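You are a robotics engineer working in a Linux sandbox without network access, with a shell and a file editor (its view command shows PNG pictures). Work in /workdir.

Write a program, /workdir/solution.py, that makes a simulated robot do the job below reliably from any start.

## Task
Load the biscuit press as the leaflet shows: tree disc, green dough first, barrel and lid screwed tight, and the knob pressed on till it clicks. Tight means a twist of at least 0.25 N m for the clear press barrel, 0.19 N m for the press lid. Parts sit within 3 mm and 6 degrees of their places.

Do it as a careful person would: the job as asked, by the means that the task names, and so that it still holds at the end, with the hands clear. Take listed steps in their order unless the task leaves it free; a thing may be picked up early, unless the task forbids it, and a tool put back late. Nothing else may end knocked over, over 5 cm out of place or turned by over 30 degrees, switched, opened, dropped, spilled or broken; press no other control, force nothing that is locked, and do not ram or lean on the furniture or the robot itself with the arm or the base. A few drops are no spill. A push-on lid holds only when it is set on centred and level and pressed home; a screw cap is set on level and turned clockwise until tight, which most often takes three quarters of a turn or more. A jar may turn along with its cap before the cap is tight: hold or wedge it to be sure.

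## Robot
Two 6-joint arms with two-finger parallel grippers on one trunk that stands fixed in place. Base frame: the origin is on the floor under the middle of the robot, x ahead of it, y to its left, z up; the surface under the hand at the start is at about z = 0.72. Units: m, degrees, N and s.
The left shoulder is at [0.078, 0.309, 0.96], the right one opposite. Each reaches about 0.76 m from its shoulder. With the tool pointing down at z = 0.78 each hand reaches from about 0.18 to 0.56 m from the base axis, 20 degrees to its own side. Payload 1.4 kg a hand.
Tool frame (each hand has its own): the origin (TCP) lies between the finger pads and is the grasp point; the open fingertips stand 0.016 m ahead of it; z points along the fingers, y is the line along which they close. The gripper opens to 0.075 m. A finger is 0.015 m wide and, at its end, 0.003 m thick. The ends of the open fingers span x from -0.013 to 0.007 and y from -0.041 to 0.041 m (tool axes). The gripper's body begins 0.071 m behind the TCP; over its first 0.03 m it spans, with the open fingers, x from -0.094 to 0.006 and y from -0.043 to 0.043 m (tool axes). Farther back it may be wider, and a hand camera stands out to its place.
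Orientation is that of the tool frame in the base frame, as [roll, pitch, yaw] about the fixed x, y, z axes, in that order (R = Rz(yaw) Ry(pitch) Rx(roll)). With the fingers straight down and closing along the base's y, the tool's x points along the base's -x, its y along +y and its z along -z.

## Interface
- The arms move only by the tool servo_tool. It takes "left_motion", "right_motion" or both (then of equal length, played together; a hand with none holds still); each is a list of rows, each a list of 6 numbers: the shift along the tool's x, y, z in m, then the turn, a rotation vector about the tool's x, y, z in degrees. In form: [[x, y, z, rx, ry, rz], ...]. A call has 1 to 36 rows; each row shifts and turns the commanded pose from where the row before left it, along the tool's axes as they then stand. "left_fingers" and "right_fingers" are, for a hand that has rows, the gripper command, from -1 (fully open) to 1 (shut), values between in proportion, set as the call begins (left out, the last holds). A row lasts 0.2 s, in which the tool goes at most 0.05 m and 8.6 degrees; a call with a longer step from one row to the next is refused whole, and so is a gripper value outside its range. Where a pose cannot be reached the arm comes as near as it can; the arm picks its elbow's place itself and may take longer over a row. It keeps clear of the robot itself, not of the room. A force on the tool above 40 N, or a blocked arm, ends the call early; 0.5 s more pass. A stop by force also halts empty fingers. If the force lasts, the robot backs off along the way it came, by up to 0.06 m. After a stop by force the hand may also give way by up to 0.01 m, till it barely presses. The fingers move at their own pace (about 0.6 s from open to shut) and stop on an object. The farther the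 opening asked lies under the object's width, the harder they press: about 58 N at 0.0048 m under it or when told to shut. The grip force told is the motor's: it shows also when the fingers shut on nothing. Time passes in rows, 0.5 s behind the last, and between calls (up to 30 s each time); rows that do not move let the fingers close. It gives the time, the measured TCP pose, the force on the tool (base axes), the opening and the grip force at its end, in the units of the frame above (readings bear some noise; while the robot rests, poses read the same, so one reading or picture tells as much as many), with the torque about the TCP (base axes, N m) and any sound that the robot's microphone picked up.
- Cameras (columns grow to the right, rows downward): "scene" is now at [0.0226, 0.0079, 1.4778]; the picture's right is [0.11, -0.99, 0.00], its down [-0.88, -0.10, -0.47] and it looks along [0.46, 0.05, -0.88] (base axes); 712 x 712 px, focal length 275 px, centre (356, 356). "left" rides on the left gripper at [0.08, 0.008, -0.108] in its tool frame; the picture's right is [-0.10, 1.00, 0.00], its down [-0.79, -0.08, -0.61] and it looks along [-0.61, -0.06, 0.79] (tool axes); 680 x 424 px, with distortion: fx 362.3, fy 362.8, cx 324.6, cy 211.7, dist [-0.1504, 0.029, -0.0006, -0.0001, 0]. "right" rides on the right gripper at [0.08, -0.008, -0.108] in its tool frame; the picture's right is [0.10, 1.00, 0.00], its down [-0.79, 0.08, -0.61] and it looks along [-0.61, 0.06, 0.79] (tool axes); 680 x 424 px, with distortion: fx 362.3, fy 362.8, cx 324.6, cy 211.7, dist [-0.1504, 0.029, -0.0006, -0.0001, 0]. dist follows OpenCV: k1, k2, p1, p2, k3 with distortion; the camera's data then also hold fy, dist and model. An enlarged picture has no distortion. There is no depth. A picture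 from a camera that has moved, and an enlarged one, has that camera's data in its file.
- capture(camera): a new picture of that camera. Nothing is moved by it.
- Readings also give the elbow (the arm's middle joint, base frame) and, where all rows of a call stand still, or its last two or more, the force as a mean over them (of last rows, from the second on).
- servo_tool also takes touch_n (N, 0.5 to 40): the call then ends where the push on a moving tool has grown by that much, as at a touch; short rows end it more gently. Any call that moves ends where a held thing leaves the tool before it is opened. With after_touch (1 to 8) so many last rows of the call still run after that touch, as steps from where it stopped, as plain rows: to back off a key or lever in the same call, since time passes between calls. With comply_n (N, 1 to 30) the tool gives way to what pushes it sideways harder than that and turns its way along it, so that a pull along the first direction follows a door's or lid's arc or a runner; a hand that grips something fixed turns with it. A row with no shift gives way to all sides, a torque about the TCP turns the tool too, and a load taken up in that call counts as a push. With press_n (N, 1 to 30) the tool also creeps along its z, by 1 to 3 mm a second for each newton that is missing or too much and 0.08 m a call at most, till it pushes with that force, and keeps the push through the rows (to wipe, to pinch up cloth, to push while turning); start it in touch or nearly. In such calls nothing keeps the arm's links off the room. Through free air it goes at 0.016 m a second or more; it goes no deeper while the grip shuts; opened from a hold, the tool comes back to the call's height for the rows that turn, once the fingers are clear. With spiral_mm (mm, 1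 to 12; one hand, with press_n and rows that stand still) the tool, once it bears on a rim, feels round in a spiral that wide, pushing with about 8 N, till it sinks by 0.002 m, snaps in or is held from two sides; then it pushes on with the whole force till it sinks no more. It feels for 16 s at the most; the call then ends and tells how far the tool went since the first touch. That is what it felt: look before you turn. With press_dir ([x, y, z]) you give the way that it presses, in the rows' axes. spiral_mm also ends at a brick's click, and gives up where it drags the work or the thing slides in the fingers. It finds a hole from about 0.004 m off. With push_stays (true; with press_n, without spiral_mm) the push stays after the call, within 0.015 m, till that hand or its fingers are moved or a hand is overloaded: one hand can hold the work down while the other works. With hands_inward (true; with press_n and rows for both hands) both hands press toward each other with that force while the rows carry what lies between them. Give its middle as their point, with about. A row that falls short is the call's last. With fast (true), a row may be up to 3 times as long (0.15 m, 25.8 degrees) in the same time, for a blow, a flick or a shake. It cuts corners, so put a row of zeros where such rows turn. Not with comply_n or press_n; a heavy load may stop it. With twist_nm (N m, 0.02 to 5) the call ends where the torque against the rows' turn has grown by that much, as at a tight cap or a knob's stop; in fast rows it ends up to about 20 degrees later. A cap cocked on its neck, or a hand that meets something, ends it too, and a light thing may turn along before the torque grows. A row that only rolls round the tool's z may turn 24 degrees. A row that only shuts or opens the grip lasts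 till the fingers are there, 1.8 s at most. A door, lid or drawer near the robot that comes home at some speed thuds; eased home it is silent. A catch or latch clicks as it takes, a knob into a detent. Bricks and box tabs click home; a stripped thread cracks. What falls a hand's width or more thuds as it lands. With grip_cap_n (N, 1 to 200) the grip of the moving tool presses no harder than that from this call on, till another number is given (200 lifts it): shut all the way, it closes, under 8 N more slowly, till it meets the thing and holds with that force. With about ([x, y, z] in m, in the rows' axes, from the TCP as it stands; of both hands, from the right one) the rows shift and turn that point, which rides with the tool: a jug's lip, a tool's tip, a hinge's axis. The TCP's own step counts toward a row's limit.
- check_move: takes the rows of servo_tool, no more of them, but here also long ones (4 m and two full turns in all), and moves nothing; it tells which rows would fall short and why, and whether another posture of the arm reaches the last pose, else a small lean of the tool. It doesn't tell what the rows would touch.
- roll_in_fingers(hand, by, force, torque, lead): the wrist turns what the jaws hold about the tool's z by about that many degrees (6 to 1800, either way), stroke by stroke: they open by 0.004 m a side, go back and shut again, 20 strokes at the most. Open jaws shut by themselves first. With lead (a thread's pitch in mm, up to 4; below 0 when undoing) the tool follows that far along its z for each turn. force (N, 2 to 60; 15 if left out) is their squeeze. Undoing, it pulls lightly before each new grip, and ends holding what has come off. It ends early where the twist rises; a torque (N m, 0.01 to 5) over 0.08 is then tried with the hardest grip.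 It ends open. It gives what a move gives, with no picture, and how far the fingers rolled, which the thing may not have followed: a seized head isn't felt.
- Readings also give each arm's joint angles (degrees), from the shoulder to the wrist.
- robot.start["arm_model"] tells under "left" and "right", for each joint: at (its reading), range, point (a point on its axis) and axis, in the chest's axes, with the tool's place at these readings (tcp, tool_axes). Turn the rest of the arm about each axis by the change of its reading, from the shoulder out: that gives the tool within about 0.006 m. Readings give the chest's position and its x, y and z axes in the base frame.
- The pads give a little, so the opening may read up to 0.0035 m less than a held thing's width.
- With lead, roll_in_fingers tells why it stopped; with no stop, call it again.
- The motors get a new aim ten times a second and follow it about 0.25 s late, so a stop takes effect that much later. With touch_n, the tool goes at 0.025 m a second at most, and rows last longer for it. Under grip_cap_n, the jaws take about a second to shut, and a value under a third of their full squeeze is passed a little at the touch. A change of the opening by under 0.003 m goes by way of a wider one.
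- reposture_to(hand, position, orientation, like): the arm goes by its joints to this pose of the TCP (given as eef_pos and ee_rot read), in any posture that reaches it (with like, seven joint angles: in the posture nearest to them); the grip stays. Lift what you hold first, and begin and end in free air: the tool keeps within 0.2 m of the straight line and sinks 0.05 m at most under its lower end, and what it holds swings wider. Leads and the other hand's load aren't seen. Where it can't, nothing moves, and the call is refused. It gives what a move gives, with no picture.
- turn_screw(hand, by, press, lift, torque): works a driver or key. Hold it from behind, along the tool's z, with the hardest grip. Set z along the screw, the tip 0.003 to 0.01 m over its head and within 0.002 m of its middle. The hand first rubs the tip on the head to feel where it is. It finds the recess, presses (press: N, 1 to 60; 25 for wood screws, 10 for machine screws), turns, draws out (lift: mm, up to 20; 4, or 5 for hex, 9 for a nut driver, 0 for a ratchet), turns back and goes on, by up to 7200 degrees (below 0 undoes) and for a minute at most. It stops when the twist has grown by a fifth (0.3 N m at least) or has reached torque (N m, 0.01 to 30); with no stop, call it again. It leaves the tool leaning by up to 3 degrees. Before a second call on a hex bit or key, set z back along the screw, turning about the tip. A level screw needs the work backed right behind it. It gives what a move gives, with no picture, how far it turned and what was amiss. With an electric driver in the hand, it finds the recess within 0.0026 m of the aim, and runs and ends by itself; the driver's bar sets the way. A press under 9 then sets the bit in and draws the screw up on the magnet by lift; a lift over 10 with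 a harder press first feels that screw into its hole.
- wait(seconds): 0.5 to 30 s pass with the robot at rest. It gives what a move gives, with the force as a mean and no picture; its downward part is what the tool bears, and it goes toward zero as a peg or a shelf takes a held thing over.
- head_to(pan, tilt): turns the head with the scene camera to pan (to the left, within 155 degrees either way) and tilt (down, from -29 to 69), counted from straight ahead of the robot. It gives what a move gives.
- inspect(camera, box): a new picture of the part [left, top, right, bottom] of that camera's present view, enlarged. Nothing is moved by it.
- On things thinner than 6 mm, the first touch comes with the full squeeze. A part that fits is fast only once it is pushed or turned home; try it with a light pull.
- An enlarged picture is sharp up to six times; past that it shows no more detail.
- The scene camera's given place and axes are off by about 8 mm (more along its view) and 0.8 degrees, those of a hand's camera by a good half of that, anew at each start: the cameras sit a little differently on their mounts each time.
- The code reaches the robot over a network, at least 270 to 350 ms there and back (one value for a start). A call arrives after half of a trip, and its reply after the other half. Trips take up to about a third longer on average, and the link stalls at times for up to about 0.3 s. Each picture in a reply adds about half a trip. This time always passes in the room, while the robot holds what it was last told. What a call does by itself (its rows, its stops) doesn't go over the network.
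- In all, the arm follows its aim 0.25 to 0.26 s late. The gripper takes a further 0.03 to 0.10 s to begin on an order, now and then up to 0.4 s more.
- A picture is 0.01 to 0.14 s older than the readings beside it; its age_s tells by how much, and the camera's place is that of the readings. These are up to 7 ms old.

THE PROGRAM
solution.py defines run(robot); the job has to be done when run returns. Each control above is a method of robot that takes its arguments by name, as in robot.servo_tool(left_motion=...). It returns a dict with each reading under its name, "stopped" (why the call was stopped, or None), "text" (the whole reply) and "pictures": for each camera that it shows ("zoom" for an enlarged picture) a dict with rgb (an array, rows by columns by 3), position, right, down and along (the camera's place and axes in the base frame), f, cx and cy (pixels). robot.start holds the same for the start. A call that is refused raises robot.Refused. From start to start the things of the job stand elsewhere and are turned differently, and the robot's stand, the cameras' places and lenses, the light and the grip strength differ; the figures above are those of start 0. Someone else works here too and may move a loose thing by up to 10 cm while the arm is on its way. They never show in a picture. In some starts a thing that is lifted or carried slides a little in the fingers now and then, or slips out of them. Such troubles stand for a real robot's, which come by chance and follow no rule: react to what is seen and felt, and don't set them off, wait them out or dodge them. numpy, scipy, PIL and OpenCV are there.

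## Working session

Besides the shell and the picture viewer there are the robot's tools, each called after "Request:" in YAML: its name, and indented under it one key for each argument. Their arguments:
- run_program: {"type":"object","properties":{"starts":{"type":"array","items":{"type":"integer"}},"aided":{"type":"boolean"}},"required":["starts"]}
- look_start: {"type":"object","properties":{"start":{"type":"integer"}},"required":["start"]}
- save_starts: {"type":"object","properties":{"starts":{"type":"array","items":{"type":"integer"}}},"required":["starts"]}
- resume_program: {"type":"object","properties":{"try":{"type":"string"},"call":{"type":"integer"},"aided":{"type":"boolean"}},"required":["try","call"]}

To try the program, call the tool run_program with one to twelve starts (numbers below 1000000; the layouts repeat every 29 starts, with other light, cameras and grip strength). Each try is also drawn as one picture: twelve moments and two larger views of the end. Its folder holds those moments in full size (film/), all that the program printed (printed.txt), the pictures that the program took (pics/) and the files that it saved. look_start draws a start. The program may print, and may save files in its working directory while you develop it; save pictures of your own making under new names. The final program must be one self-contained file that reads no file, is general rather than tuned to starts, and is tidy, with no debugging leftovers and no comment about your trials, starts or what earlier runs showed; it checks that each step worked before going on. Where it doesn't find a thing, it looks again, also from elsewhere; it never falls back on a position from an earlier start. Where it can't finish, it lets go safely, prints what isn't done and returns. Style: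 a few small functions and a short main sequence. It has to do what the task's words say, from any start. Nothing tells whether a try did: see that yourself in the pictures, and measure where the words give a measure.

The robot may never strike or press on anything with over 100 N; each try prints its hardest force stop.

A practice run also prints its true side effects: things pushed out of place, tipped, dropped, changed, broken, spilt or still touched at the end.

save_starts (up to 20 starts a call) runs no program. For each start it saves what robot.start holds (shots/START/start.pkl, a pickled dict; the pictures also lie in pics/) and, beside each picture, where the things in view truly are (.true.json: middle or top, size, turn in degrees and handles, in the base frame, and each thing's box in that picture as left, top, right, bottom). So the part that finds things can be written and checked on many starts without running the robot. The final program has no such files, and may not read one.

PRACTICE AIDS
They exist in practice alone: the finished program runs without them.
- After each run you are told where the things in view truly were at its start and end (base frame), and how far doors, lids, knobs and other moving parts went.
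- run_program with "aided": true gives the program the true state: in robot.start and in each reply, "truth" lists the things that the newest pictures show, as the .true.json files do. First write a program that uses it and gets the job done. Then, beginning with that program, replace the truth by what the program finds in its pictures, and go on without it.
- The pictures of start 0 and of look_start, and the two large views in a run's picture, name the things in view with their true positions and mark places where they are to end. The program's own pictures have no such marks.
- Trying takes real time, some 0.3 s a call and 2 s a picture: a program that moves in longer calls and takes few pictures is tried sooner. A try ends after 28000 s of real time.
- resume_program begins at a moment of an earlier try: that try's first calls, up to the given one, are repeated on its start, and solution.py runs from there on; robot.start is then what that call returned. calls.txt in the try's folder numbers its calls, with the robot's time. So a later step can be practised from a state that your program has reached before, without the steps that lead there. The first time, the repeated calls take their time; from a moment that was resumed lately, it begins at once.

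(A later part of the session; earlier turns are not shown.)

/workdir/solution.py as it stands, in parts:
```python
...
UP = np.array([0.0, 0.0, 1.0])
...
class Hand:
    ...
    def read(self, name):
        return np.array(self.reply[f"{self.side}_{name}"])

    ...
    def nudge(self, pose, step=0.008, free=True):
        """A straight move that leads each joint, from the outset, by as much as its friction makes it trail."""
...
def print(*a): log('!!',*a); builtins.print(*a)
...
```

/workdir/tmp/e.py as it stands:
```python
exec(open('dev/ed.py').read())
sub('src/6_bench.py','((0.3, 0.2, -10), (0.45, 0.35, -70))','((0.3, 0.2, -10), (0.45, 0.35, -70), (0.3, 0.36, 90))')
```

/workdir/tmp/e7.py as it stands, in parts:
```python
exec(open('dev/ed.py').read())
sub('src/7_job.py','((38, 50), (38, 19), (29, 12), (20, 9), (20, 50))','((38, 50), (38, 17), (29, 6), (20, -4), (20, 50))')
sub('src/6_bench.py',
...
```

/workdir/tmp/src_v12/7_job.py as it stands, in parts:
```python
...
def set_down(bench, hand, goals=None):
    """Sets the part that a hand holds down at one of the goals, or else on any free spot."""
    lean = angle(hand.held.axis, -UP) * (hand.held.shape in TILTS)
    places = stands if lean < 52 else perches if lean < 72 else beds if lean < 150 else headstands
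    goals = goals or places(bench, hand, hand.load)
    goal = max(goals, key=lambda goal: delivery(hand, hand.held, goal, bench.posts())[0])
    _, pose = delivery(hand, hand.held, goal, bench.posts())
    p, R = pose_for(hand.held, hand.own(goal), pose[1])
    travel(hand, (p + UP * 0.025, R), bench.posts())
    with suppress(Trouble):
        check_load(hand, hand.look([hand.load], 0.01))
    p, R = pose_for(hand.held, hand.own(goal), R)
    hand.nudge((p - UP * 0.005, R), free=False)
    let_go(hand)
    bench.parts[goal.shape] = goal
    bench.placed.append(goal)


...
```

```bash
cd /workdir; cat dev/dbg0.py dev/dbg1.py | head -150; grep -n -A12 "== set_down" runs/065_start106/log.txt | tail -45 | cut -c1-250
```

```text
import re,builtins,pickle,os
np.set_printoptions(precision=4,suppress=True,linewidth=200)
def log(*a):
    with open('log.txt','a') as f: builtins.print(re.sub(r'(?<=\S) +',' ',' '.join(map(str,a))).replace('[ ','[').replace(' ]',']'),file=f)
SH=dict(foot=FOOT,tree=DISC,star=STAR,heart=HEART,barrel=BARREL,green=GREEN_ROLL,cream=CREAM_ROLL,lid=LID,knob=KNOB,plunger=PLUNGER)
GAP=True
def mm(v): return np.round(np.array(v)*1e3,1)
def rp(L,h): return np.array(L[h+'_eef_pos']),Rotation.from_euler('xyz',L[h+'_ee_rot'],degrees=True).as_matrix()
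class Spy:
    def __init__(s,r): s.r=r; s.Refused=r.Refused; s.start=r.start; 'scene' in r.start['pictures'] or r.start['pictures'].update(r.capture(camera='scene')['pictures']); s.truth={}; s.note(r.start,True); s.last=r.start; s.aim={h:rp(r.start,h) for h in ('left','right')}
    def note(s,rep,quiet=False):
        o=''
        for t in rep.get('truth') or []:
            n=[k for k,v in SH.items() if t['name'].endswith(v.name)]; n=n[0] if n else t['name']
            key=(t['centre'],t.get('yaw'),t.get('tilt'))
            if n in s.truth and s.truth[n]!=key: o+=f" |{n} {[round(x*1e3) for x in key[0]]} y{key[1]} t{key[2]}"
            s.truth[n]=key
        return o
    def true(s,shape):
        n=[k for k,v in SH.items() if v is shape][0]
        return Body(shape,np.array(s.truth[n][0])-UP*shape.height/2)
    def __getattr__(s,name):
        def call(**kw):
            L=getattr(s.r,name)(**kw); n=s.r._n-1; s.n=n; o=s.note(L)
            h=kw.get('hand') or ('left' if 'left_motion' in kw else 'right' if 'right_motion' in kw else None)
            if name=='check_move':
                if 'short' in L['text'] or n<12: log(f'#{n}',L['text'][:200])
            elif h:
                s.last=L
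                for row in kw.get(h+'_motion',[]): s.aim[h]=chain(s.aim[h],(np.array(row[:3]),turn(row[3:])))
                sg=1 if h=='left' else -1; gap=f"gap{mm(s.aim[h][0]-L[h+'_eef_pos'])}{(joints(sg,*s.aim[h])-joints(sg,*rp(L,h))).round(1)}" if GAP else ''
                pickle.dump((n,h,s.aim[h],{k:v for k,v in L.items() if k not in('pictures','text')}),open('replies.pkl','ab'))
                extra=[l for l in L['text'].split('\n') if l and not l.startswith(('left_','right_','left joints','right joints','chest','head pan','time_s'))]
                opt={k:v for k,v in kw.items() if not k.endswith('_motion') and k!='hand'}
                log(f"#{n} t{L['time_s']} {h[0]} {mm(L[h+'_eef_pos'])} {gap} F{np.round(L[h+'_force']).astype(int)} T{L[h+'_wrist_torque']} w{mm(L[h+'_gripper_width'])} g{L[h+'_grasp_force']:.0f}",name if name!='servo_tool' else '',opt or '',*extra,o)
            elif o: log(f'#{n}',name,o)
            return L
        return call
def draw(view,bodies,scale=1):
    im=np.clip(view.rgb,0,255).astype(np.uint8)[...,::-1].copy()
    if scale!=1: im=cv2.resize(im,None,fx=scale,fy=scale,interpolation=cv2.INTER_CUBIC)
    for b in bodies:
        P,N,K=b.contour(view.eye,max(7*view.pitch(b.middle)/scale,MM)); ok=view.shows(P,[o for o in bodies if o is not b])
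        for (u,v),k,o in zip((view.pixels(P)+.5)*scale-.5,K,ok):
            if o: cv2.circle(im,(int(u*16),int(v*16)),12,[(255,255,0),(0,255,255),(255,0,0)][k],-1,cv2.LINE_AA,4)
    return im
def sb(b): return f"{b.shape.name.replace('press ','')} {mm(b.base)} a{turn_of(swing(UP,b.axis))[:2].round(1)} m{b.match:.2f}"
def pk(b): return ([k for k,v in SH.items() if v is b.shape][0],b.base,b.axis,b.match)
def dump(n,view,**kw):
    pickle.dump(dict(png=cv2.imencode('.png',np.clip(view.rgb,0,255).astype(np.uint8))[1],f=view.f,centre=view.centre,pose=(view.eye,view.R),jaws=view.jaws,**kw),open(f'v{n:03}.pkl','wb'))

# ---- debugging wrappers
GAP=False
def _wrap(name,show):
    f=globals()[name]
    def g(*a,**k):
        r=f(*a,**k); show(r,*a,**k); return r
    g.__name__=name; globals()[name]=g
def _enter(name,txt=lambda *a,**k:''):
    f=globals()[name]
    def g(*a,**k):
        log('==',name,txt(*a,**k))
        return f(*a,**k)
    g.__name__=name; globals()[name]=g
def print(*a): log('!!',*a); builtins.print(*a)
def pk(b): return ([k for k,v in SH.items() if v is b.shape][0] if not isinstance(b.shape,Stack) else [(pk(Body(s,0))[0],z) for s,z in b.shape.parts],b.base,b.axis,b.match)
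def _rec(r,view,guess,others,args):
    log(f'   see@{SPY.n}',sb(r),'d',mm(r.base-guess.base))
    view.rec=getattr(view,'rec',[])+[dict(guess=pk(guess),found=pk(r),others=[pk(o) for o in others],args=args)]
    dump(SPY.n,view,rec=view.rec)
_wrap('seek',lambda r,view,guess,spread,others=():_rec(r,view,guess,others,spread))
def _rel(part,press):
    b=part.seen_from((press.base,swing(UP,press.axis))); return f'{mm(b.base)} tilt {angle(b.axis,UP):.1f}'
_wrap('sight',lambda r,hand,*a:log('   OFF',_rel(hand.load,r)))
_wrap('check_seat',lambda r,*a:log('   SEAT',_rel(r[1],r[0]),round(r[1].match,2)))
_wrap('dough_in',lambda r,*a:log('   DOUGH',round(r,2)))
_wrap('best_grip',lambda r,*a:log('   GRIP',r.hand.side[0],round(angle(r.held.axis,-UP)),f's{r.score:.0f}'))
_wrap('stroke',lambda r,hand,push:log('   FELT',np.round(np.array(r)*100).astype(int)) if r else 0)
_enter('fetch',lambda b,g,goal,*a:goal[0].shape.name); _enter('tighten'); _enter('set_down')
_enter('put_in'); _enter('pass_rim',lambda h,p,R,*a:mm(a))
_chart=Bench.chart
def chart(self,view):
    _chart(self,view); o=''
    for s,b in self.parts.items():
        n=pk(b)[0]; e=b.middle-SPY.true(s).middle if n in SPY.truth else np.zeros(3)
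        o+=f' {n}{b.match*100:.0f}'+(f'!!{mm(e)}' if norm(e)>.04 else '')
    log(f'   survey@{SPY.n}',o); dump(SPY.n,view,rec=[dict(found=pk(b)) for b in self.parts.values()])
Bench.chart=chart
_cmp=Hand.compare
def compare(self,seen,known):
    log('   drift',mm(self.drift),'->',mm(seen.base-known.base),'offs',self.offsets.round(1)); _cmp(self,seen,known)
Hand.compare=compare
_sv=Bench.survey
def survey(self,n):
    import time
    if time.time()-T0>LIMIT: raise Trouble('out of time')
    _sv(self,n)
Bench.survey=survey
import time; T0=time.time(); LIMIT=3000
_run=run
def run(robot):
    global SPY
    import time; SPY=Spy(robot); t0=time.time(); _run(SPY); log('real',round(time.time()-t0),'cpu',round(time.process_time()))
_wrap('likeliest',lambda r,view,body:log('   LIKE',sb(body),round(proof(view,body),2),'->',sb(r),round(proof(view,r),2)) if r is not body else 0)
_views=Bench.views
def views(self):
    for k,v in enumerate(_views(self)):
        if k: dump(SPY.n,v,rec=[],truth=dict(SPY.truth)); log(f'   view{k}@{SPY.n}')
        yield v
Bench.views=views
242-!! stopped in row 5 (right hand): the force on the tool passed its limit at 40 N (the readings are from after the stop); the commanded pose is now the measured one
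243-#230 t444.6 r [389.2 -383.4 860.4] F[-2 1 -1] T[0.04, -0.06, 0.01] w36.5 g52 stops so far: 1, the hardest at 40 N |knob [395, -385, 853] y-98.0 t2
244-#231 head_to |knob [395, -385, 854] y-98.0 t1
245-   survey@233 green145 cream156 plunger155 star149 heart150 foot130 barrel125 lid144
246:== set_down 
247-#235 t452.1 r [347.8 -200.7 903.5] F[0 -1 0] T[0.0, 0.03, 0.02] w36.5 g52 stops so far: 1, the hardest at 40 N |knob [351, -195, 898] y-64.0 t0
248-#237 t455.1 r [345.3 -199.5 761.7] F[1 -1 1] T[-0.02, 0.08, 0.0] w36.5 g52 stops so far: 1, the hardest at 40 N |knob [349, -192, 756] y-64.0 t1
249-   see@238 plunger knob [355.1 -187.5 740.3] a[0. 0.6] m0.98 d [0. 0. -0.]
250-#240 t457.9 r [345.5 -199.3 738.3] F[-3 -2 9] T[0.0, 0.12, 0.02] w36.5 g52 stops so far: 1, the hardest at 40 N |knob [349, -192, 733] y-64.0 t0
251-#241 t459.0 r [345.5 -199.2 738.5] F[-2 -1 0] T[0.01, 0.0, -0.01] w36.5 g52 stops so far: 1, the hardest at 40 N 
252-#242 t460.2 r [345.7 -199.4 738.5] F[0 0 0] T[0.02, 0.03, -0.04] w74.5 g0 {'right_fingers': -1.0} stops so far: 1, the hardest at 40 N 
253-#244 t465.1 r [298.1 -506.6 969.7] F[-2 2 -2] T[-0.03, -0.01, 0.04] w74.5 g0 {'right_fingers': -1.0} stops so far: 1, the hardest at 40 N 
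254-   survey@247 green145 cream155 plunger156 star149 heart150 foot132 barrel122 lid144 knob146
255-   GRIP l 0 s-inf
256-   GRIP l 65 s-9
257-   GRIP r 65 s-inf
258-   GRIP l 65 s-9
--
279:== set_down 
280-#269 t505.0 r [435.2 -437.4 943.] F[4 -1 1] T[-0.02, 0.03, -0.08] w46.4 g52 stops so far: 1, the hardest at 40 N |barrel [452, -412, 930] y150.0 t92
281-#271 t508.2 r [432.4 -436.2 774.8] F[0 0 0] T[-0.04, 0.04, -0.06] w46.4 g52 stops so far: 1, the hardest at 40 N |barrel [449, -410, 763] y150.0 t91
282-   see@272 barrel [434.9 -446.4 762.6] a[-79. 44.2] m0.69 d [0.5 0.2 -0.5]
283-#274 t511.2 r [431.4 -435.4 754.2] F[-1 0 11] T[0.12, 0.03, 0.09] w46.4 g52 stops so far: 1, the hardest at 40 N |barrel [448, -409, 744] y149.0 t90
284-#275 t512.3 r [431.8 -435.8 755.1] F[1 1 2] T[-0.02, 0.06, -0.01] w46.4 g51 stops so far: 1, the hardest at 40 N 
285-#276 t513.5 r [430.8 -435.4 754.3] F[1 0 1] T[0.02, 0.03, 0.01] w75.1 g0 {'right_fingers': -1.0} stops so far: 1, the hardest at 40 N |barrel [437, -402, 744] y149.0 t90
286-#278 t519.0 r [298.6 -508.1 962.] F[2 -1 0] T[0.03, -0.03, 0.05] w75.1 g0 {'right_fingers': -1.0} stops so far: 1, the hardest at 40 N 
287-#279 t520.3 r [298.8 -509.8 970.6] F[1 0 -1] T[-0.05, -0.08, 0.03] w75.1 g0 stops so far: 1, the hardest at 40 N 
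288-   survey@282 green141 cream156 plunger156 star149 heart149 foot132 lid144 knob146 barrel144
289-   GRIP l 0 s-inf
290-   GRIP l 65 s-inf
291-   GRIP r 60 s42
--
307:== set_down 
308-#301 t553.0 r [446.5 -411.2 895.8] F[3 -1 -1] T[-0.01, 0.03, 0.03] w46.3 g50 stops so far: 1, the hardest at 40 N |barrel [450, -410, 863] y65.0 t2
309-#303 t555.3 r [444.8 -411.4 823.2] F[1 -1 1] T[-0.02, 0.05, -0.01] w46.1 g49 stops so far: 1, the hardest at 40 N |barrel [449, -410, 791] y65.0 t1
310-   see@304 barrel [458.3 -403. 741.8] a[-0.2 0.5] m0.89 d [1.7 -0.4 -1.2]
311-#306 t558.3 r [447.2 -412.9 800.9] F[1 1 3] T[-0.08, 0.16, -0.02] w46.1 g50 stops so far: 1, the hardest at 40 N |barrel [452, -411, 769] y66.0 t0
312-#307 t559.4 r [448.2 -412.2 801.3] F[0 0 0] T[0.04, 0.09, 0.01] w46.1 g50 stops so far: 1, the hardest at 40 N 
313-#308 t560.6 r [448.1 -412.1 801.2] F[0 0 0] T[0.0, 0.06, 0.01] w75.1 g0 {'right_fingers': -1.0} stops so far: 1, the hardest at 40 N |barrel [453, -411, 769] y66.0 t0
314-#310 t566.2 r [299.4 -508.7 963.7] F[-1 2 -2] T[-0.06, -0.01, 0.04] w75.1 g0 {'right_fingers': -1.0} stops so far: 1, the hardest at 40 N 
315-   survey@313 green142 cream156 plunger155 star149 heart150 foot131 lid144 knob146 barrel167
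316-   GRIP r 15 s57
317-== fetch press barrel
318-#316 t573.2 r [428.1 -394.4 878.1] F[0 0 1] T[0.03, 0.0, 0.07] w75.1 g0 {'right_fingers': -1.0} stops so far: 1, the hardest at 40 N 
319-#317 t574.5 r [423. -390.7 868.4] F[0 -1 1] T[0.09, 0.03, 0.04] w75.1 g0 stops so far: 1, the hardest at 40 N 
```

```bash
cd /workdir; for f in runs/05[2-9]_*/log.txt runs/06*/log.txt; do awk -v f=$f '/^==/{sec=$0} /^#.*passed its limit/{print f, sec, substr($0,1,90)}' $f; done; echo; grep -c "== set_down" runs/05[2-9]_*/log.txt runs/06*/log.txt | awk -F: '{s+=$2} END{print s" set_downs"}'
```

```text
runs/065_start106/log.txt == set_down  #228 t440.7 r [344.6 -200.5 738.9] F[0 0 0] T[0.02, 0.0, 0.02] w36.5 g52 stops so far: 1, 
runs/065_start108/log.txt == set_down  #786 t1069.5 r [384.8 -218.5 745.2] F[0 0 2] T[0.0, -0.02, -0.03] w36.4 g60 stops so far: 

286 set_downs
```

```bash
cd /workdir; python3 - <<'E'
exec(open('dev/ed.py').read())
s=open('src/7_job.py').read()
old="    hand.nudge((p - UP * 0.005, R), free=False)\n"
assert s.count(old)==1
open('src/7_job.py','w').write(s.replace(old,"    hand.nudge((p - UP * 0.005, R), 0.004, free=False)\n"))
E
cat src/[1-9]*.py > solution.py; awk 'length>120' solution.py; python3 -c "import solution; print('ok')"; grep -n "open(\|pickle\|truth\|log(" solution.py; cp solution.py tmp/solution_v13.py; cp -r src tmp/src_v13; wc -l solution.py
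```

```text
ok
310:            image = cv2.GaussianBlur(self.coloured(colour) if colour else np.log(self.rgb + 30), (0, 0), 0.7)
327:        even = norm(cv2.morphologyEx(np.log(rgb), cv2.MORPH_GRADIENT, np.ones((4, 4)))) < 0.2
1345:    tint = np.log(inner / outer) @ ((-5, 10, -5) if roll.shape is GREEN_ROLL else (7, 0, -7))
1516 solution.py
```

Request:
run_program:
  starts: [261,262,263,264,265,266,267,268,269,270,271,272]

```text
start 261: the program ran to its end; ended at 888 s after 611 calls; force stops 0; side effects: none; picture: runs/066_start261/film.png
truly, at the start (base frame, m): biscuit press foot middle [0.324, -0.14, 0.733], turned 167.0 degrees; tree disc middle [0.372, 0.242, 0.741], turned -126.0 degrees; green dough roll middle [0.544, 0.133, 0.742], turned -103.0 degrees; cream dough roll middle [0.529, 0.413, 0.737], turned -5.0 degrees; press plunger middle [0.479, -0.059, 0.767], turned 107.0 degrees; clear press barrel middle [0.653, 0.164, 0.769], turned -2.0 degrees; press lid middle [0.633, -0.205, 0.728], turned -23.0 degrees; plunger knob middle [0.693, 0.071, 0.733], turned 35.0 degrees; heart disc middle [0.419, 0.307, 0.741], turned -126.0 degrees; disc holder middle [0.372, 0.242, 0.73], turned -36.0 degrees; star disc middle [0.325, 0.177, 0.741], turned -126.0 degrees; dough board middle [0.556, 0.231, 0.724], turned 3.0 degrees
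truly, at the end (base frame, m): biscuit press foot middle [0.329, -0.007, 0.733], turned 86.0 degrees; tree disc middle [0.328, -0.007, 0.735], turned 50.0 degrees; green dough roll middle [0.331, -0.006, 0.754], turned -151.0 degrees; cream dough roll middle [0.331, -0.007, 0.788], turned -130.0 degrees; press plunger middle [0.329, -0.007, 0.852], turned 97.0 degrees; clear press barrel middle [0.329, -0.007, 0.786], turned 53.0 degrees; press lid middle [0.329, -0.007, 0.834], turned 174.0 degrees; plunger knob middle [0.329, -0.007, 0.899], turned -24.0 degrees; heart disc middle [0.419, 0.307, 0.741], turned -126.0 degrees; disc holder middle [0.372, 0.242, 0.73], turned -36.0 degrees; star disc middle [0.325, 0.177, 0.741], turned -126.0 degrees; dough board middle [0.556, 0.231, 0.724], turned 3.0 degrees
the press foot is not seen where it should be
done

start 262: the program ran to its end; ended at 767 s after 543 calls; force stops 0; side effects: none; picture: runs/066_start262/film.png
truly, at the start (base frame, m): biscuit press foot middle [0.413, 0.009, 0.733], turned -49.0 degrees; tree disc middle [0.365, 0.343, 0.741], turned -101.0 degrees; green dough roll middle [0.68, 0.175, 0.737], turned -79.0 degrees; cream dough roll middle [0.695, 0.377, 0.737], turned 17.0 degrees; press plunger middle [0.506, 0.097, 0.767], turned 123.0 degrees; clear press barrel middle [0.536, -0.056, 0.769], turned -134.0 degrees; press lid middle [0.47, 0.177, 0.728], turned 81.0 degrees; plunger knob middle [0.274, -0.21, 0.733], turned 170.0 degrees; star disc middle [0.349, 0.265, 0.741], turned -101.0 degrees; disc holder middle [0.365, 0.343, 0.73], turned -11.0 degrees; heart disc middle [0.381, 0.422, 0.741], turned -101.0 degrees; dough board middle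 [0.56, 0.31, 0.724], turned 0.0 degrees
truly, at the end (base frame, m): biscuit press foot middle [0.33, 0.019, 0.733], turned -165.0 degrees; tree disc middle [0.33, 0.019, 0.735], turned 42.0 degrees; green dough roll middle [0.331, 0.02, 0.754], turned 165.0 degrees; cream dough roll middle [0.328, 0.019, 0.788], turned -128.0 degrees; press plunger middle [0.33, 0.019, 0.852], turned 18.0 degrees; clear press barrel middle [0.33, 0.019, 0.786], turned -78.0 degrees; press lid middle [0.33, 0.019, 0.834], turned 156.0 degrees; plunger knob middle [0.33, 0.019, 0.899], turned 178.0 degrees; heart disc middle [0.381, 0.422, 0.741], turned -101.0 degrees; disc holder middle [0.365, 0.343, 0.73], turned -11.0 degrees; star disc middle [0.349, 0.265, 0.741], turned -101.0 degrees; dough board middle [0.56, 0.31, 0.724], turned 0.0 degrees; icing pen pack middle [0.45, -0.84, 0.75], turned -95.0 degrees; sprinkle tin middle [0.36, -0.88, 0.753], turned -90.0 degrees
done

start 263: the program ran to its end; ended at 926 s after 604 calls; force stops 0; side effects: none; picture: runs/066_start263/film.png
truly, at the start (base frame, m): biscuit press foot middle [0.473, 0.039, 0.733], turned 33.0 degrees; tree disc middle [0.508, 0.219, 0.741], turned -89.0 degrees; green dough roll middle [0.385, 0.173, 0.737], turned 141.0 degrees; cream dough roll middle [0.703, -0.068, 0.737], turned 10.0 degrees; press plunger middle [0.57, -0.088, 0.767], turned -177.0 degrees; clear press barrel middle [0.702, 0.193, 0.769], turned 52.0 degrees; press lid middle [0.531, -0.163, 0.728], turned 143.0 degrees; plunger knob middle [0.625, -0.189, 0.733], turned -12.0 degrees; heart disc middle [0.506, 0.299, 0.741], turned -89.0 degrees; disc holder middle [0.508, 0.219, 0.73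], turned 1.0 degrees; star disc middle [0.51, 0.139, 0.741], turned -89.0 degrees
truly, at the end (base frame, m): biscuit press foot middle [0.356, 0.024, 0.733], turned -74.0 degrees; tree disc middle [0.357, 0.024, 0.735], turned -157.0 degrees; green dough roll middle [0.356, 0.023, 0.754], turned 55.0 degrees; cream dough roll middle [0.358, 0.023, 0.788], turned 4.0 degrees; press plunger middle [0.356, 0.024, 0.852], turned 180.0 degrees; clear press barrel middle [0.356, 0.024, 0.786], turned 96.0 degrees; press lid middle [0.356, 0.024, 0.834], turned -53.0 degrees; plunger knob middle [0.356, 0.024, 0.899], turned 60.0 degrees; heart disc middle [0.506, 0.299, 0.741], turned -89.0 degrees; disc holder middle [0.508, 0.219, 0.73], turned 1.0 degrees
stopped in row 9 (left hand): the held thing left the tool; the commanded pose is now the measured one
done

start 264: the program ran to its end; ended at 788 s after 580 calls; force stops 0; side effects: none; picture: runs/066_start264/film.png
truly, at the start (base frame, m): biscuit press foot middle [0.343, 0.131, 0.733], turned -151.0 degrees; tree disc middle [0.316, 0.344, 0.741], turned -119.0 degrees; green dough roll middle [0.484, 0.151, 0.737], turned 41.0 degrees; cream dough roll middle [0.493, 0.088, 0.737], turned -12.0 degrees; press plunger middle [0.628, 0.193, 0.767], turned 85.0 degrees; clear press barrel middle [0.524, 0.025, 0.769], turned -89.0 degrees; press lid middle [0.581, -0.196, 0.728], turned 151.0 degrees; plunger knob middle [0.451, -0.123, 0.733], turned 80.0 degrees; star disc middle [0.277, 0.274, 0.741], turned -119.0 degrees; disc holder middle [0.316, 0.344, 0.73], turned -29.0 degrees; heart disc middle [0.354, 0.415, 0.741], turned -119.0 degrees; dough board middle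 [0.51, 0.31, 0.724], turned 0.0 degrees
truly, at the end (base frame, m): biscuit press foot middle [0.341, 0.008, 0.733], turned 88.0 degrees; tree disc middle [0.342, 0.009, 0.735], turned 46.0 degrees; green dough roll middle [0.342, 0.009, 0.754], turned -41.0 degrees; cream dough roll middle [0.342, 0.006, 0.788], turned -88.0 degrees; press plunger middle [0.342, 0.008, 0.852], turned -41.0 degrees; clear press barrel middle [0.341, 0.008, 0.786], turned -24.0 degrees; press lid middle [0.341, 0.008, 0.834], turned -26.0 degrees; plunger knob middle [0.342, 0.008, 0.899], turned 120.0 degrees; heart disc middle [0.354, 0.415, 0.741], turned -119.0 degrees; disc holder middle [0.316, 0.344, 0.73], turned -29.0 degrees; star disc middle [0.277, 0.274, 0.741], turned -119.0 degrees; dough board middle [0.51, 0.31, 0.724], turned 0.0 degrees; icing pen pack middle [0.4, -0.84, 0.75], turned -95.0 degrees; sprinkle tin middle [0.31, -0.88, 0.753], turned -90.0 degrees; ginger star pack middle [0.495, -0.845, 0.753], turned -86.0 degrees
the green dough roll is not seen where it should be
done

start 265: the program ran to its end; ended at 1214 s after 682 calls; force stops 1, the hardest at 40 N; side effects: press foot is still touched; picture: runs/066_start265/film.png
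truly, at the start (base frame, m): biscuit press foot middle [0.48, -0.143, 0.733], turned -148.0 degrees; tree disc middle [0.66, 0.073, 0.741], turned -135.0 degrees; green dough roll middle [0.594, -0.075, 0.737], turned 109.0 degrees; cream dough roll middle [0.519, 0.049, 0.737], turned 55.0 degrees; press plunger middle [0.499, -0.264, 0.767], turned 116.0 degrees; clear press barrel middle [0.405, -0.027, 0.769], turned -84.0 degrees; press lid middle [0.463, -0.432, 0.728], turned 17.0 degrees; plunger knob middle [0.308, -0.101, 0.733], turned -43.0 degrees
truly, at the end (base frame, m): biscuit press foot middle [0.32, 0.511, 0.942], turned -57.0 degrees; tree disc middle [0.32, 0.51, 0.945], turned -70.0 degrees; green dough roll middle [0.594, -0.075, 0.737], turned 109.0 degrees; cream dough roll middle [0.519, 0.049, 0.737], turned 55.0 degrees; press plunger middle [0.499, -0.264, 0.767], turned 116.0 degrees; clear press barrel middle [0.405, -0.027, 0.769], turned -84.0 degrees; press lid middle [0.463, -0.432, 0.728], turned 17.0 degrees; plunger knob middle [0.308, -0.101, 0.733], turned -43.0 degrees
stopped in row 1 (right hand): the held thing left the tool; the commanded pose is now the measured one
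stopped in row 5 (left hand): the force on the tool passed its limit at 40 N (the readings are from after the stop); the commanded pose is now the measured one
the press foot is not found
the press foot is not found
the press foot is not found
the press foot is not found
the press foot is not found
the press foot is not found
the press foot is not found
the press foot is not found
the press foot is not found
the press foot is not found
the press foot is not found
the press foot is not found
the press foot is not found
the press foot is not found
the press foot is not found
not done: load tree disc, load press barrel, tighten press barrel, load green dough roll, load cream dough roll, load press plunger, load press lid, tighten press lid, load plunger knob

start 266: the program ran to its end; ended at 707 s after 513 calls; force stops 0; side effects: none; picture: runs/066_start266/film.png
truly, at the start (base frame, m): biscuit press foot middle [0.576, -0.007, 0.733], turned -17.0 degrees; tree disc middle [0.393, 0.197, 0.741], turned -88.0 degrees; green dough roll middle [0.328, 0.016, 0.737], turned 12.0 degrees; cream dough roll middle [0.449, 0.011, 0.737], turned -118.0 degrees; press plunger middle [0.446, -0.21, 0.767], turned -56.0 degrees; clear press barrel middle [0.343, -0.196, 0.769], turned 33.0 degrees; press lid middle [0.412, -0.376, 0.728], turned 42.0 degrees; plunger knob middle [0.547, -0.114, 0.733], turned 81.0 degrees; star disc middle [0.396, 0.117, 0.741], turned -88.0 degrees; disc holder middle [0.393, 0.197, 0.73], turned 2.0 degrees; heart disc middle [0.391, 0.277, 0.741], turned -88.0 degrees; dough board middle [0.51, 0.16, 0.724], turned 0.0 degrees
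truly, at the end (base frame, m): biscuit press foot middle [0.363, -0.089, 0.733], turned -161.0 degrees; tree disc middle [0.364, -0.09, 0.735], turned 159.0 degrees; green dough roll middle [0.361, -0.089, 0.754], turned -61.0 degrees; cream dough roll middle [0.361, -0.089, 0.788], turned -135.0 degrees; press plunger middle [0.363, -0.09, 0.852], turned -90.0 degrees; clear press barrel middle [0.363, -0.089, 0.786], turned 120.0 degrees; press lid middle [0.363, -0.089, 0.834], turned -142.0 degrees; plunger knob middle [0.363, -0.089, 0.899], turned 109.0 degrees; heart disc middle [0.391, 0.277, 0.741], turned -88.0 degrees; disc holder middle [0.393, 0.197, 0.73], turned 2.0 degrees
done

start 267: the program ran to its end; ended at 805 s after 571 calls; force stops 0; side effects: none; picture: runs/066_start267/film.png
truly, at the start (base frame, m): biscuit press foot middle [0.45, -0.323, 0.733], turned -86.0 degrees; tree disc middle [0.345, 0.102, 0.741], turned -74.0 degrees; green dough roll middle [0.645, 0.095, 0.737], turned -12.0 degrees; cream dough roll middle [0.55, 0.121, 0.745], turned 132.0 degrees; press plunger middle [0.652, -0.06, 0.767], turned 3.0 degrees; clear press barrel middle [0.413, -0.13, 0.769], turned -160.0 degrees; press lid middle [0.518, -0.136, 0.728], turned 87.0 degrees; plunger knob middle [0.584, -0.286, 0.733], turned 10.0 degrees; star disc middle [0.367, 0.025, 0.741], turned -74.0 degrees; disc holder middle [0.345, 0.102, 0.73], turned 16.0 degrees; heart disc middle [0.323, 0.179, 0.741], turned -74.0 degrees; dough board middle [0.517, 0.141, 0.724], turned -7.0 degrees
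truly, at the end (base frame, m): biscuit press foot middle [0.317, -0.088, 0.733], turned -64.0 degrees; tree disc middle [0.317, -0.088, 0.735], turned -180.0 degrees; green dough roll middle [0.317, -0.087, 0.754], turned -122.0 degrees; cream dough roll middle [0.318, -0.089, 0.788], turned 35.0 degrees; press plunger middle [0.317, -0.088, 0.852], turned 46.0 degrees; clear press barrel middle [0.317, -0.088, 0.786], turned -61.0 degrees; press lid middle [0.317, -0.088, 0.834], turned -97.0 degrees; plunger knob middle [0.317, -0.088, 0.899], turned 91.0 degrees; heart disc middle [0.323, 0.179, 0.741], turned -74.0 degrees
done

start 268: the program ran to its end; ended at 755 s after 552 calls; force stops 0; side effects: none; picture: runs/066_start268/film.png
truly, at the start (base frame, m): biscuit press foot middle [0.508, -0.095, 0.733], turned -117.0 degrees; tree disc middle [0.388, 0.111, 0.741], turned -110.0 degrees; green dough roll middle [0.5, -0.206, 0.737], turned 25.0 degrees; cream dough roll middle [0.613, -0.107, 0.737], turned 169.0 degrees; press plunger middle [0.5, -0.295, 0.767], turned 157.0 degrees; clear press barrel middle [0.62, -0.47, 0.769], turned -100.0 degrees; press lid middle [0.384, -0.059, 0.728], turned -173.0 degrees; plunger knob middle [0.392, -0.437, 0.733], turned -161.0 degrees; heart disc middle [0.415, 0.186, 0.741], turned -110.0 degrees; disc holder middle [0.388, 0.111, 0.73], turned -20.0 degrees; dough board middle [0.56, 0.11, 0.724], turned 0.0 degrees; star disc middle [0.361, 0.035, 0.741], turned -110.0 degrees
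truly, at the end (base frame, m): biscuit press foot middle [0.354, -0.19, 0.733], turned 132.0 degrees; tree disc middle [0.354, -0.19, 0.735], turned 116.0 degrees; green dough roll middle [0.353, -0.189, 0.754], turned -44.0 degrees; cream dough roll middle [0.354, -0.191, 0.788], turned 156.0 degrees; press plunger middle [0.354, -0.189, 0.852], turned 156.0 degrees; clear press barrel middle [0.354, -0.19, 0.786], turned -83.0 degrees; press lid middle [0.354, -0.19, 0.834], turned -32.0 degrees; plunger knob middle [0.354, -0.189, 0.899], turned -78.0 degrees; heart disc middle [0.415, 0.186, 0.741], turned -110.0 degrees
done

start 269: the program ran to its end; ended at 821 s after 575 calls; force stops 0; side effects: none; picture: runs/066_start269/film.png
truly, at the start (base frame, m): biscuit press foot middle [0.498, -0.196, 0.733], turned -82.0 degrees; tree disc middle [0.453, 0.2, 0.741], turned -97.0 degrees; green dough roll middle [0.338, 0.013, 0.737], turned -128.0 degrees; cream dough roll middle [0.331, -0.059, 0.737], turned -109.0 degrees; press plunger middle [0.367, -0.166, 0.767], turned -155.0 degrees; clear press barrel middle [0.519, -0.042, 0.769], turned 34.0 degrees; press lid middle [0.651, -0.319, 0.728], turned 132.0 degrees; plunger knob middle [0.4, -0.257, 0.733], turned -6.0 degrees; star disc middle [0.443, 0.121, 0.741], turned -97.0 degrees; disc holder middle [0.453, 0.2, 0.73], turned -7.0 degrees; heart disc middle [0.464, 0.279, 0.741], turned -97.0 degrees; dough board middle [0.56, 0.16, 0.724], turned 0.0 degrees
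truly, at the end (base frame, m): biscuit press foot middle [0.319, 0.138, 0.733], turned -160.0 degrees; tree disc middle [0.319, 0.138, 0.735], turned -148.0 degrees; green dough roll middle [0.319, 0.14, 0.754], turned 154.0 degrees; cream dough roll middle [0.318, 0.138, 0.788], turned 178.0 degrees; press plunger middle [0.319, 0.139, 0.852], turned 133.0 degrees; clear press barrel middle [0.319, 0.138, 0.786], turned 68.0 degrees; press lid middle [0.319, 0.138, 0.834], turned -21.0 degrees; plunger knob middle [0.319, 0.139, 0.899], turned 66.0 degrees; heart disc middle [0.462, 0.279, 0.741], turned -97.0 degrees; disc holder middle [0.452, 0.2, 0.73], turned -7.0 degrees
done

start 270: the program ran to its end; ended at 778 s after 593 calls; force stops 0; side effects: none; picture: runs/066_start270/film.png
truly, at the start (base frame, m): biscuit press foot middle [0.534, -0.188, 0.733], turned 39.0 degrees; tree disc middle [0.458, 0.356, 0.741], turned -116.0 degrees; green dough roll middle [0.563, 0.013, 0.737], turned -44.0 degrees; cream dough roll middle [0.67, 0.127, 0.737], turned -10.0 degrees; press plunger middle [0.474, -0.012, 0.767], turned -88.0 degrees; clear press barrel middle [0.586, 0.144, 0.769], turned -141.0 degrees; press lid middle [0.468, 0.154, 0.728], turned 82.0 degrees; plunger knob middle [0.492, 0.079, 0.733], turned 152.0 degrees; star disc middle [0.423, 0.284, 0.741], turned -116.0 degrees; disc holder middle [0.458, 0.356, 0.73], turned -26.0 degrees; heart disc middle [0.493, 0.428, 0.741], turned -116.0 degrees; dough board middle [0.61, 0.31, 0.724], turned 0.0 degrees
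truly, at the end (base frame, m): biscuit press foot middle [0.336, -0.019, 0.733], turned -24.0 degrees; tree disc middle [0.336, -0.019, 0.735], turned 41.0 degrees; green dough roll middle [0.335, -0.02, 0.754], turned -47.0 degrees; cream dough roll middle [0.336, -0.018, 0.788], turned -120.0 degrees; press plunger middle [0.337, -0.019, 0.852], turned -114.0 degrees; clear press barrel middle [0.336, -0.019, 0.786], turned -166.0 degrees; press lid middle [0.336, -0.019, 0.834], turned 144.0 degrees; plunger knob middle [0.337, -0.019, 0.899], turned 114.0 degrees; heart disc middle [0.492, 0.428, 0.741], turned -116.0 degrees; disc holder middle [0.457, 0.356, 0.73], turned -26.0 degrees; star disc middle [0.422, 0.284, 0.741], turned -116.0 degrees; dough board middle [0.61, 0.31, 0.724], turned 0.0 degrees; icing pen pack middle [0.5, -0.84, 0.75], turned -95.0 degrees; sprinkle tin middle [0.41, -0.88, 0.753], turned -90.0 degrees
the press lid is not where it seemed to be
done

start 271: the program ran to its end; ended at 728 s after 519 calls; force stops 0; side effects: none; picture: runs/066_start271/film.png
truly, at the start (base frame, m): biscuit press foot middle [0.494, -0.274, 0.733], turned 147.0 degrees; tree disc middle [0.395, 0.206, 0.741], turned -102.0 degrees; green dough roll middle [0.611, 0.163, 0.737], turned 137.0 degrees; cream dough roll middle [0.394, -0.159, 0.737], turned -83.0 degrees; press plunger middle [0.335, -0.429, 0.767], turned 162.0 degrees; clear press barrel middle [0.256, -0.338, 0.769], turned 59.0 degrees; press lid middle [0.457, -0.059, 0.728], turned -58.0 degrees; plunger knob middle [0.334, -0.03, 0.733], turned -99.0 degrees; star disc middle [0.379, 0.128, 0.741], turned -102.0 degrees; disc holder middle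 [0.395, 0.206, 0.73], turned -12.0 degrees; dough board middle [0.51, 0.16, 0.724], turned 0.0 degrees; heart disc middle [0.411, 0.284, 0.741], turned -102.0 degrees; leaflet middle [0.696, -0.145, 0.853], turned -84.0 degrees
truly, at the end (base frame, m): biscuit press foot middle [0.385, 0.049, 0.733], turned 86.0 degrees; tree disc middle [0.385, 0.049, 0.735], turned 149.0 degrees; green dough roll middle [0.384, 0.05, 0.754], turned 46.0 degrees; cream dough roll middle [0.384, 0.049, 0.788], turned -119.0 degrees; press plunger middle [0.385, 0.049, 0.852], turned -170.0 degrees; clear press barrel middle [0.385, 0.049, 0.786], turned 93.0 degrees; press lid middle [0.385, 0.049, 0.834], turned 94.0 degrees; plunger knob middle [0.385, 0.049, 0.899], turned -91.0 degrees; heart disc middle [0.41, 0.285, 0.741], turned -102.0 degrees; disc holder middle [0.393, 0.206, 0.73], turned -12.0 degrees; star disc middle [0.377, 0.128, 0.741], turned -102.0 degrees
done

start 272: the program ran to its end; ended at 776 s after 558 calls; force stops 0; side effects: none; picture: runs/066_start272/film.png
truly, at the start (base frame, m): biscuit press foot middle [0.348, -0.154, 0.733], turned 93.0 degrees; tree disc middle [0.365, 0.176, 0.741], turned -66.0 degrees; green dough roll middle [0.623, 0.073, 0.737], turned -51.0 degrees; cream dough roll middle [0.576, 0.271, 0.745], turned 20.0 degrees; press plunger middle [0.631, -0.175, 0.767], turned 131.0 degrees; clear press barrel middle [0.444, -0.155, 0.769], turned -86.0 degrees; press lid middle [0.524, -0.136, 0.728], turned 69.0 degrees; plunger knob middle [0.42, 0.013, 0.733], turned 119.0 degrees; star disc middle [0.398, 0.104, 0.741], turned -66.0 degrees; disc holder middle [0.365, 0.176, 0.73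], turned 24.0 degrees; heart disc middle [0.332, 0.249, 0.741], turned -66.0 degrees; dough board middle [0.569, 0.243, 0.724], turned 8.0 degrees
truly, at the end (base frame, m): biscuit press foot middle [0.321, -0.054, 0.733], turned -51.0 degrees; tree disc middle [0.321, -0.053, 0.735], turned 77.0 degrees; green dough roll middle [0.319, -0.054, 0.754], turned -58.0 degrees; cream dough roll middle [0.321, -0.053, 0.788], turned -104.0 degrees; press plunger middle [0.321, -0.053, 0.852], turned 145.0 degrees; clear press barrel middle [0.321, -0.054, 0.786], turned -49.0 degrees; press lid middle [0.321, -0.054, 0.834], turned -108.0 degrees; plunger knob middle [0.321, -0.053, 0.899], turned 104.0 degrees; heart disc middle [0.332, 0.249, 0.741], turned -66.0 degrees; disc holder middle [0.365, 0.176, 0.73], turned 24.0 degrees; dough board middle [0.569, 0.243, 0.724], turned 8.0 degrees
the green dough roll is not where it seemed to be
done
```

```bash
cd /workdir; ls runs/066_start265/pics | head -50 | tr '\n' ' '; sed -n 1,110p runs/066_start265/calls.txt | cut -c1-150; cat dev/sheet.py
```

```text
000_left.json 000_left.png 000_right.json 000_right.png 000_scene.json 000_scene.png 001_left.json 001_left.png 002_right.json 002_right.png 005_zoom.json 005_zoom.png 009_zoom.json 009_zoom.png 011_zoom.json 011_zoom.png 012_zoom.json 012_zoom.png 018_zoom.json 018_zoom.png 023_zoom.json 023_zoom.png 034_zoom.json 034_zoom.png 043_zoom.json 043_zoom.png 044_zoom.json 044_zoom.png 046_zoom.json 046_zoom.png 048_zoom.json 048_zoom.png 053_zoom.json 053_zoom.png 059_zoom.json 059_zoom.png 070_zoom.json 070_zoom.png 074_zoom.json 074_zoom.png 077_zoom.json 077_zoom.png 088_zoom.json 088_zoom.png 090_zoom.json 090_zoom.png 094_zoom.json 094_zoom.png 099_zoom.json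 099_zoom.png 1 0.2 s capture
2 0.6 s capture
3 1.1 s check_move
4 3.3 s servo_tool
5 3.5 s inspect
6 4.1 s check_move
7 6.7 s servo_tool
8 7.0 s inspect
9 8.7 s head_to
10 9.0 s inspect
11 9.4 s inspect
12 17.0 s check_move
13 17.8 s check_move
14 18.1 s check_move
15 21.8 s servo_tool
16 22.1 s inspect
17 23.4 s check_move
18 23.8 s check_move
19 25.7 s servo_tool
20 26.0 s inspect
21 26.5 s check_move
22 28.7 s servo_tool
23 29.9 s servo_tool
24 31.6 s servo_tool
25 32.0 s check_move
26 36.5 s servo_tool
27 36.9 s check_move
28 39.4 s servo_tool
29 39.7 s inspect
30 40.4 s check_move
31 41.3 s servo_tool
32 42.5 s servo_tool
33 42.9 s check_move
34 48.3 s servo_tool
35 49.6 s head_to
36 49.9 s inspect
37 50.3 s inspect
38 53.1 s head_to
39 53.4 s inspect
40 53.8 s inspect
41 55.7 s check_move
42 56.0 s check_move
43 59.8 s servo_tool
44 60.1 s inspect
45 60.8 s check_move
46 61.2 s check_move
47 64.4 s servo_tool
48 65.6 s servo_tool
49 65.8 s inspect
50 66.3 s check_move
51 67.9 s servo_tool
52 69.1 s servo_tool
53 70.8 s servo_tool
54 71.2 s check_move
55 77.4 s servo_tool
56 77.7 s check_move
57 79.2 s servo_tool
58 79.5 s inspect
59 80.5 s check_move
60 82.5 s servo_tool
61 82.7 s inspect
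62 84.2 s servo_tool
63 85.4 s servo_tool
64 85.7 s inspect
65 87.1 s servo_tool
66 88.3 s servo_tool
67 89.5 s servo_tool
68 90.7 s servo_tool
69 91.8 s servo_tool
70 93.4 s servo_tool
71 94.6 s servo_tool
72 95.8 s servo_tool
73 96.1 s inspect
74 97.5 s servo_tool
75 97.8 s inspect
76 99.1 s servo_tool
77 100.3 s servo_tool
78 100.6 s inspect
79 102.7 s check_move
80 107.8 s servo_tool
81 109.0 s servo_tool
82 109.3 s inspect
83 110.8 s servo_tool
84 111.1 s check_move
85 114.5 s servo_tool
86 115.4 s servo_tool
87 115.7 s check_move
88 117.7 s servo_tool
89 118.7 s servo_tool
90 119.0 s check_move
91 120.6 s servo_tool
92 121.8 s servo_tool
93 122.0 s check_move
94 123.8 s servo_tool
95 124.2 s check_move
96 128.7 s servo_tool
97 130.0 s head_to
98 130.3 s inspect
99 130.8 s inspect
100 135.0 s head_to
101 135.2 s inspect
102 135.7 s inspect
103 138.6 s head_to
104 138.8 s inspect
105 139.3 s inspect
106 141.1 s check_move
107 144.8 s servo_tool
108 145.1 s inspect
109 145.7 s check_move
110 149.4 s servo_tool
# contact sheet of an unaided run's zoom pictures: run, first index, count
import sys,glob,cv2,numpy as np
T=[]
for a in sys.argv[1:]:
    run,i,n=a.split(':'); F=sorted(glob.glob(f'/workdir/runs/{run}/pics/*_zoom.png'),key=lambda f:int(f.split('/')[-1].split('_')[0]))
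    for k,f in list(enumerate(F))[int(i):int(i)+int(n)]:
        im=cv2.imread(f); s=min(300/im.shape[1],200/im.shape[0]); im=cv2.resize(im,None,fx=s,fy=s,interpolation=cv2.INTER_AREA); t=np.zeros((200,300,3),np.uint8); t[:im.shape[0],:im.shape[1]]=im
        cv2.putText(t,f"{run[-2:]}/{k}:{f.split('/')[-1][:3]}",(3,14),0,.45,(0,255,255),1); T.append(t)
while len(T)%5: T.append(T[0]*0)
cv2.imwrite('/workdir/tmp/m.png',np.vstack([np.hstack(T[i:i+5]) for i in range(0,len(T),5)]))
```

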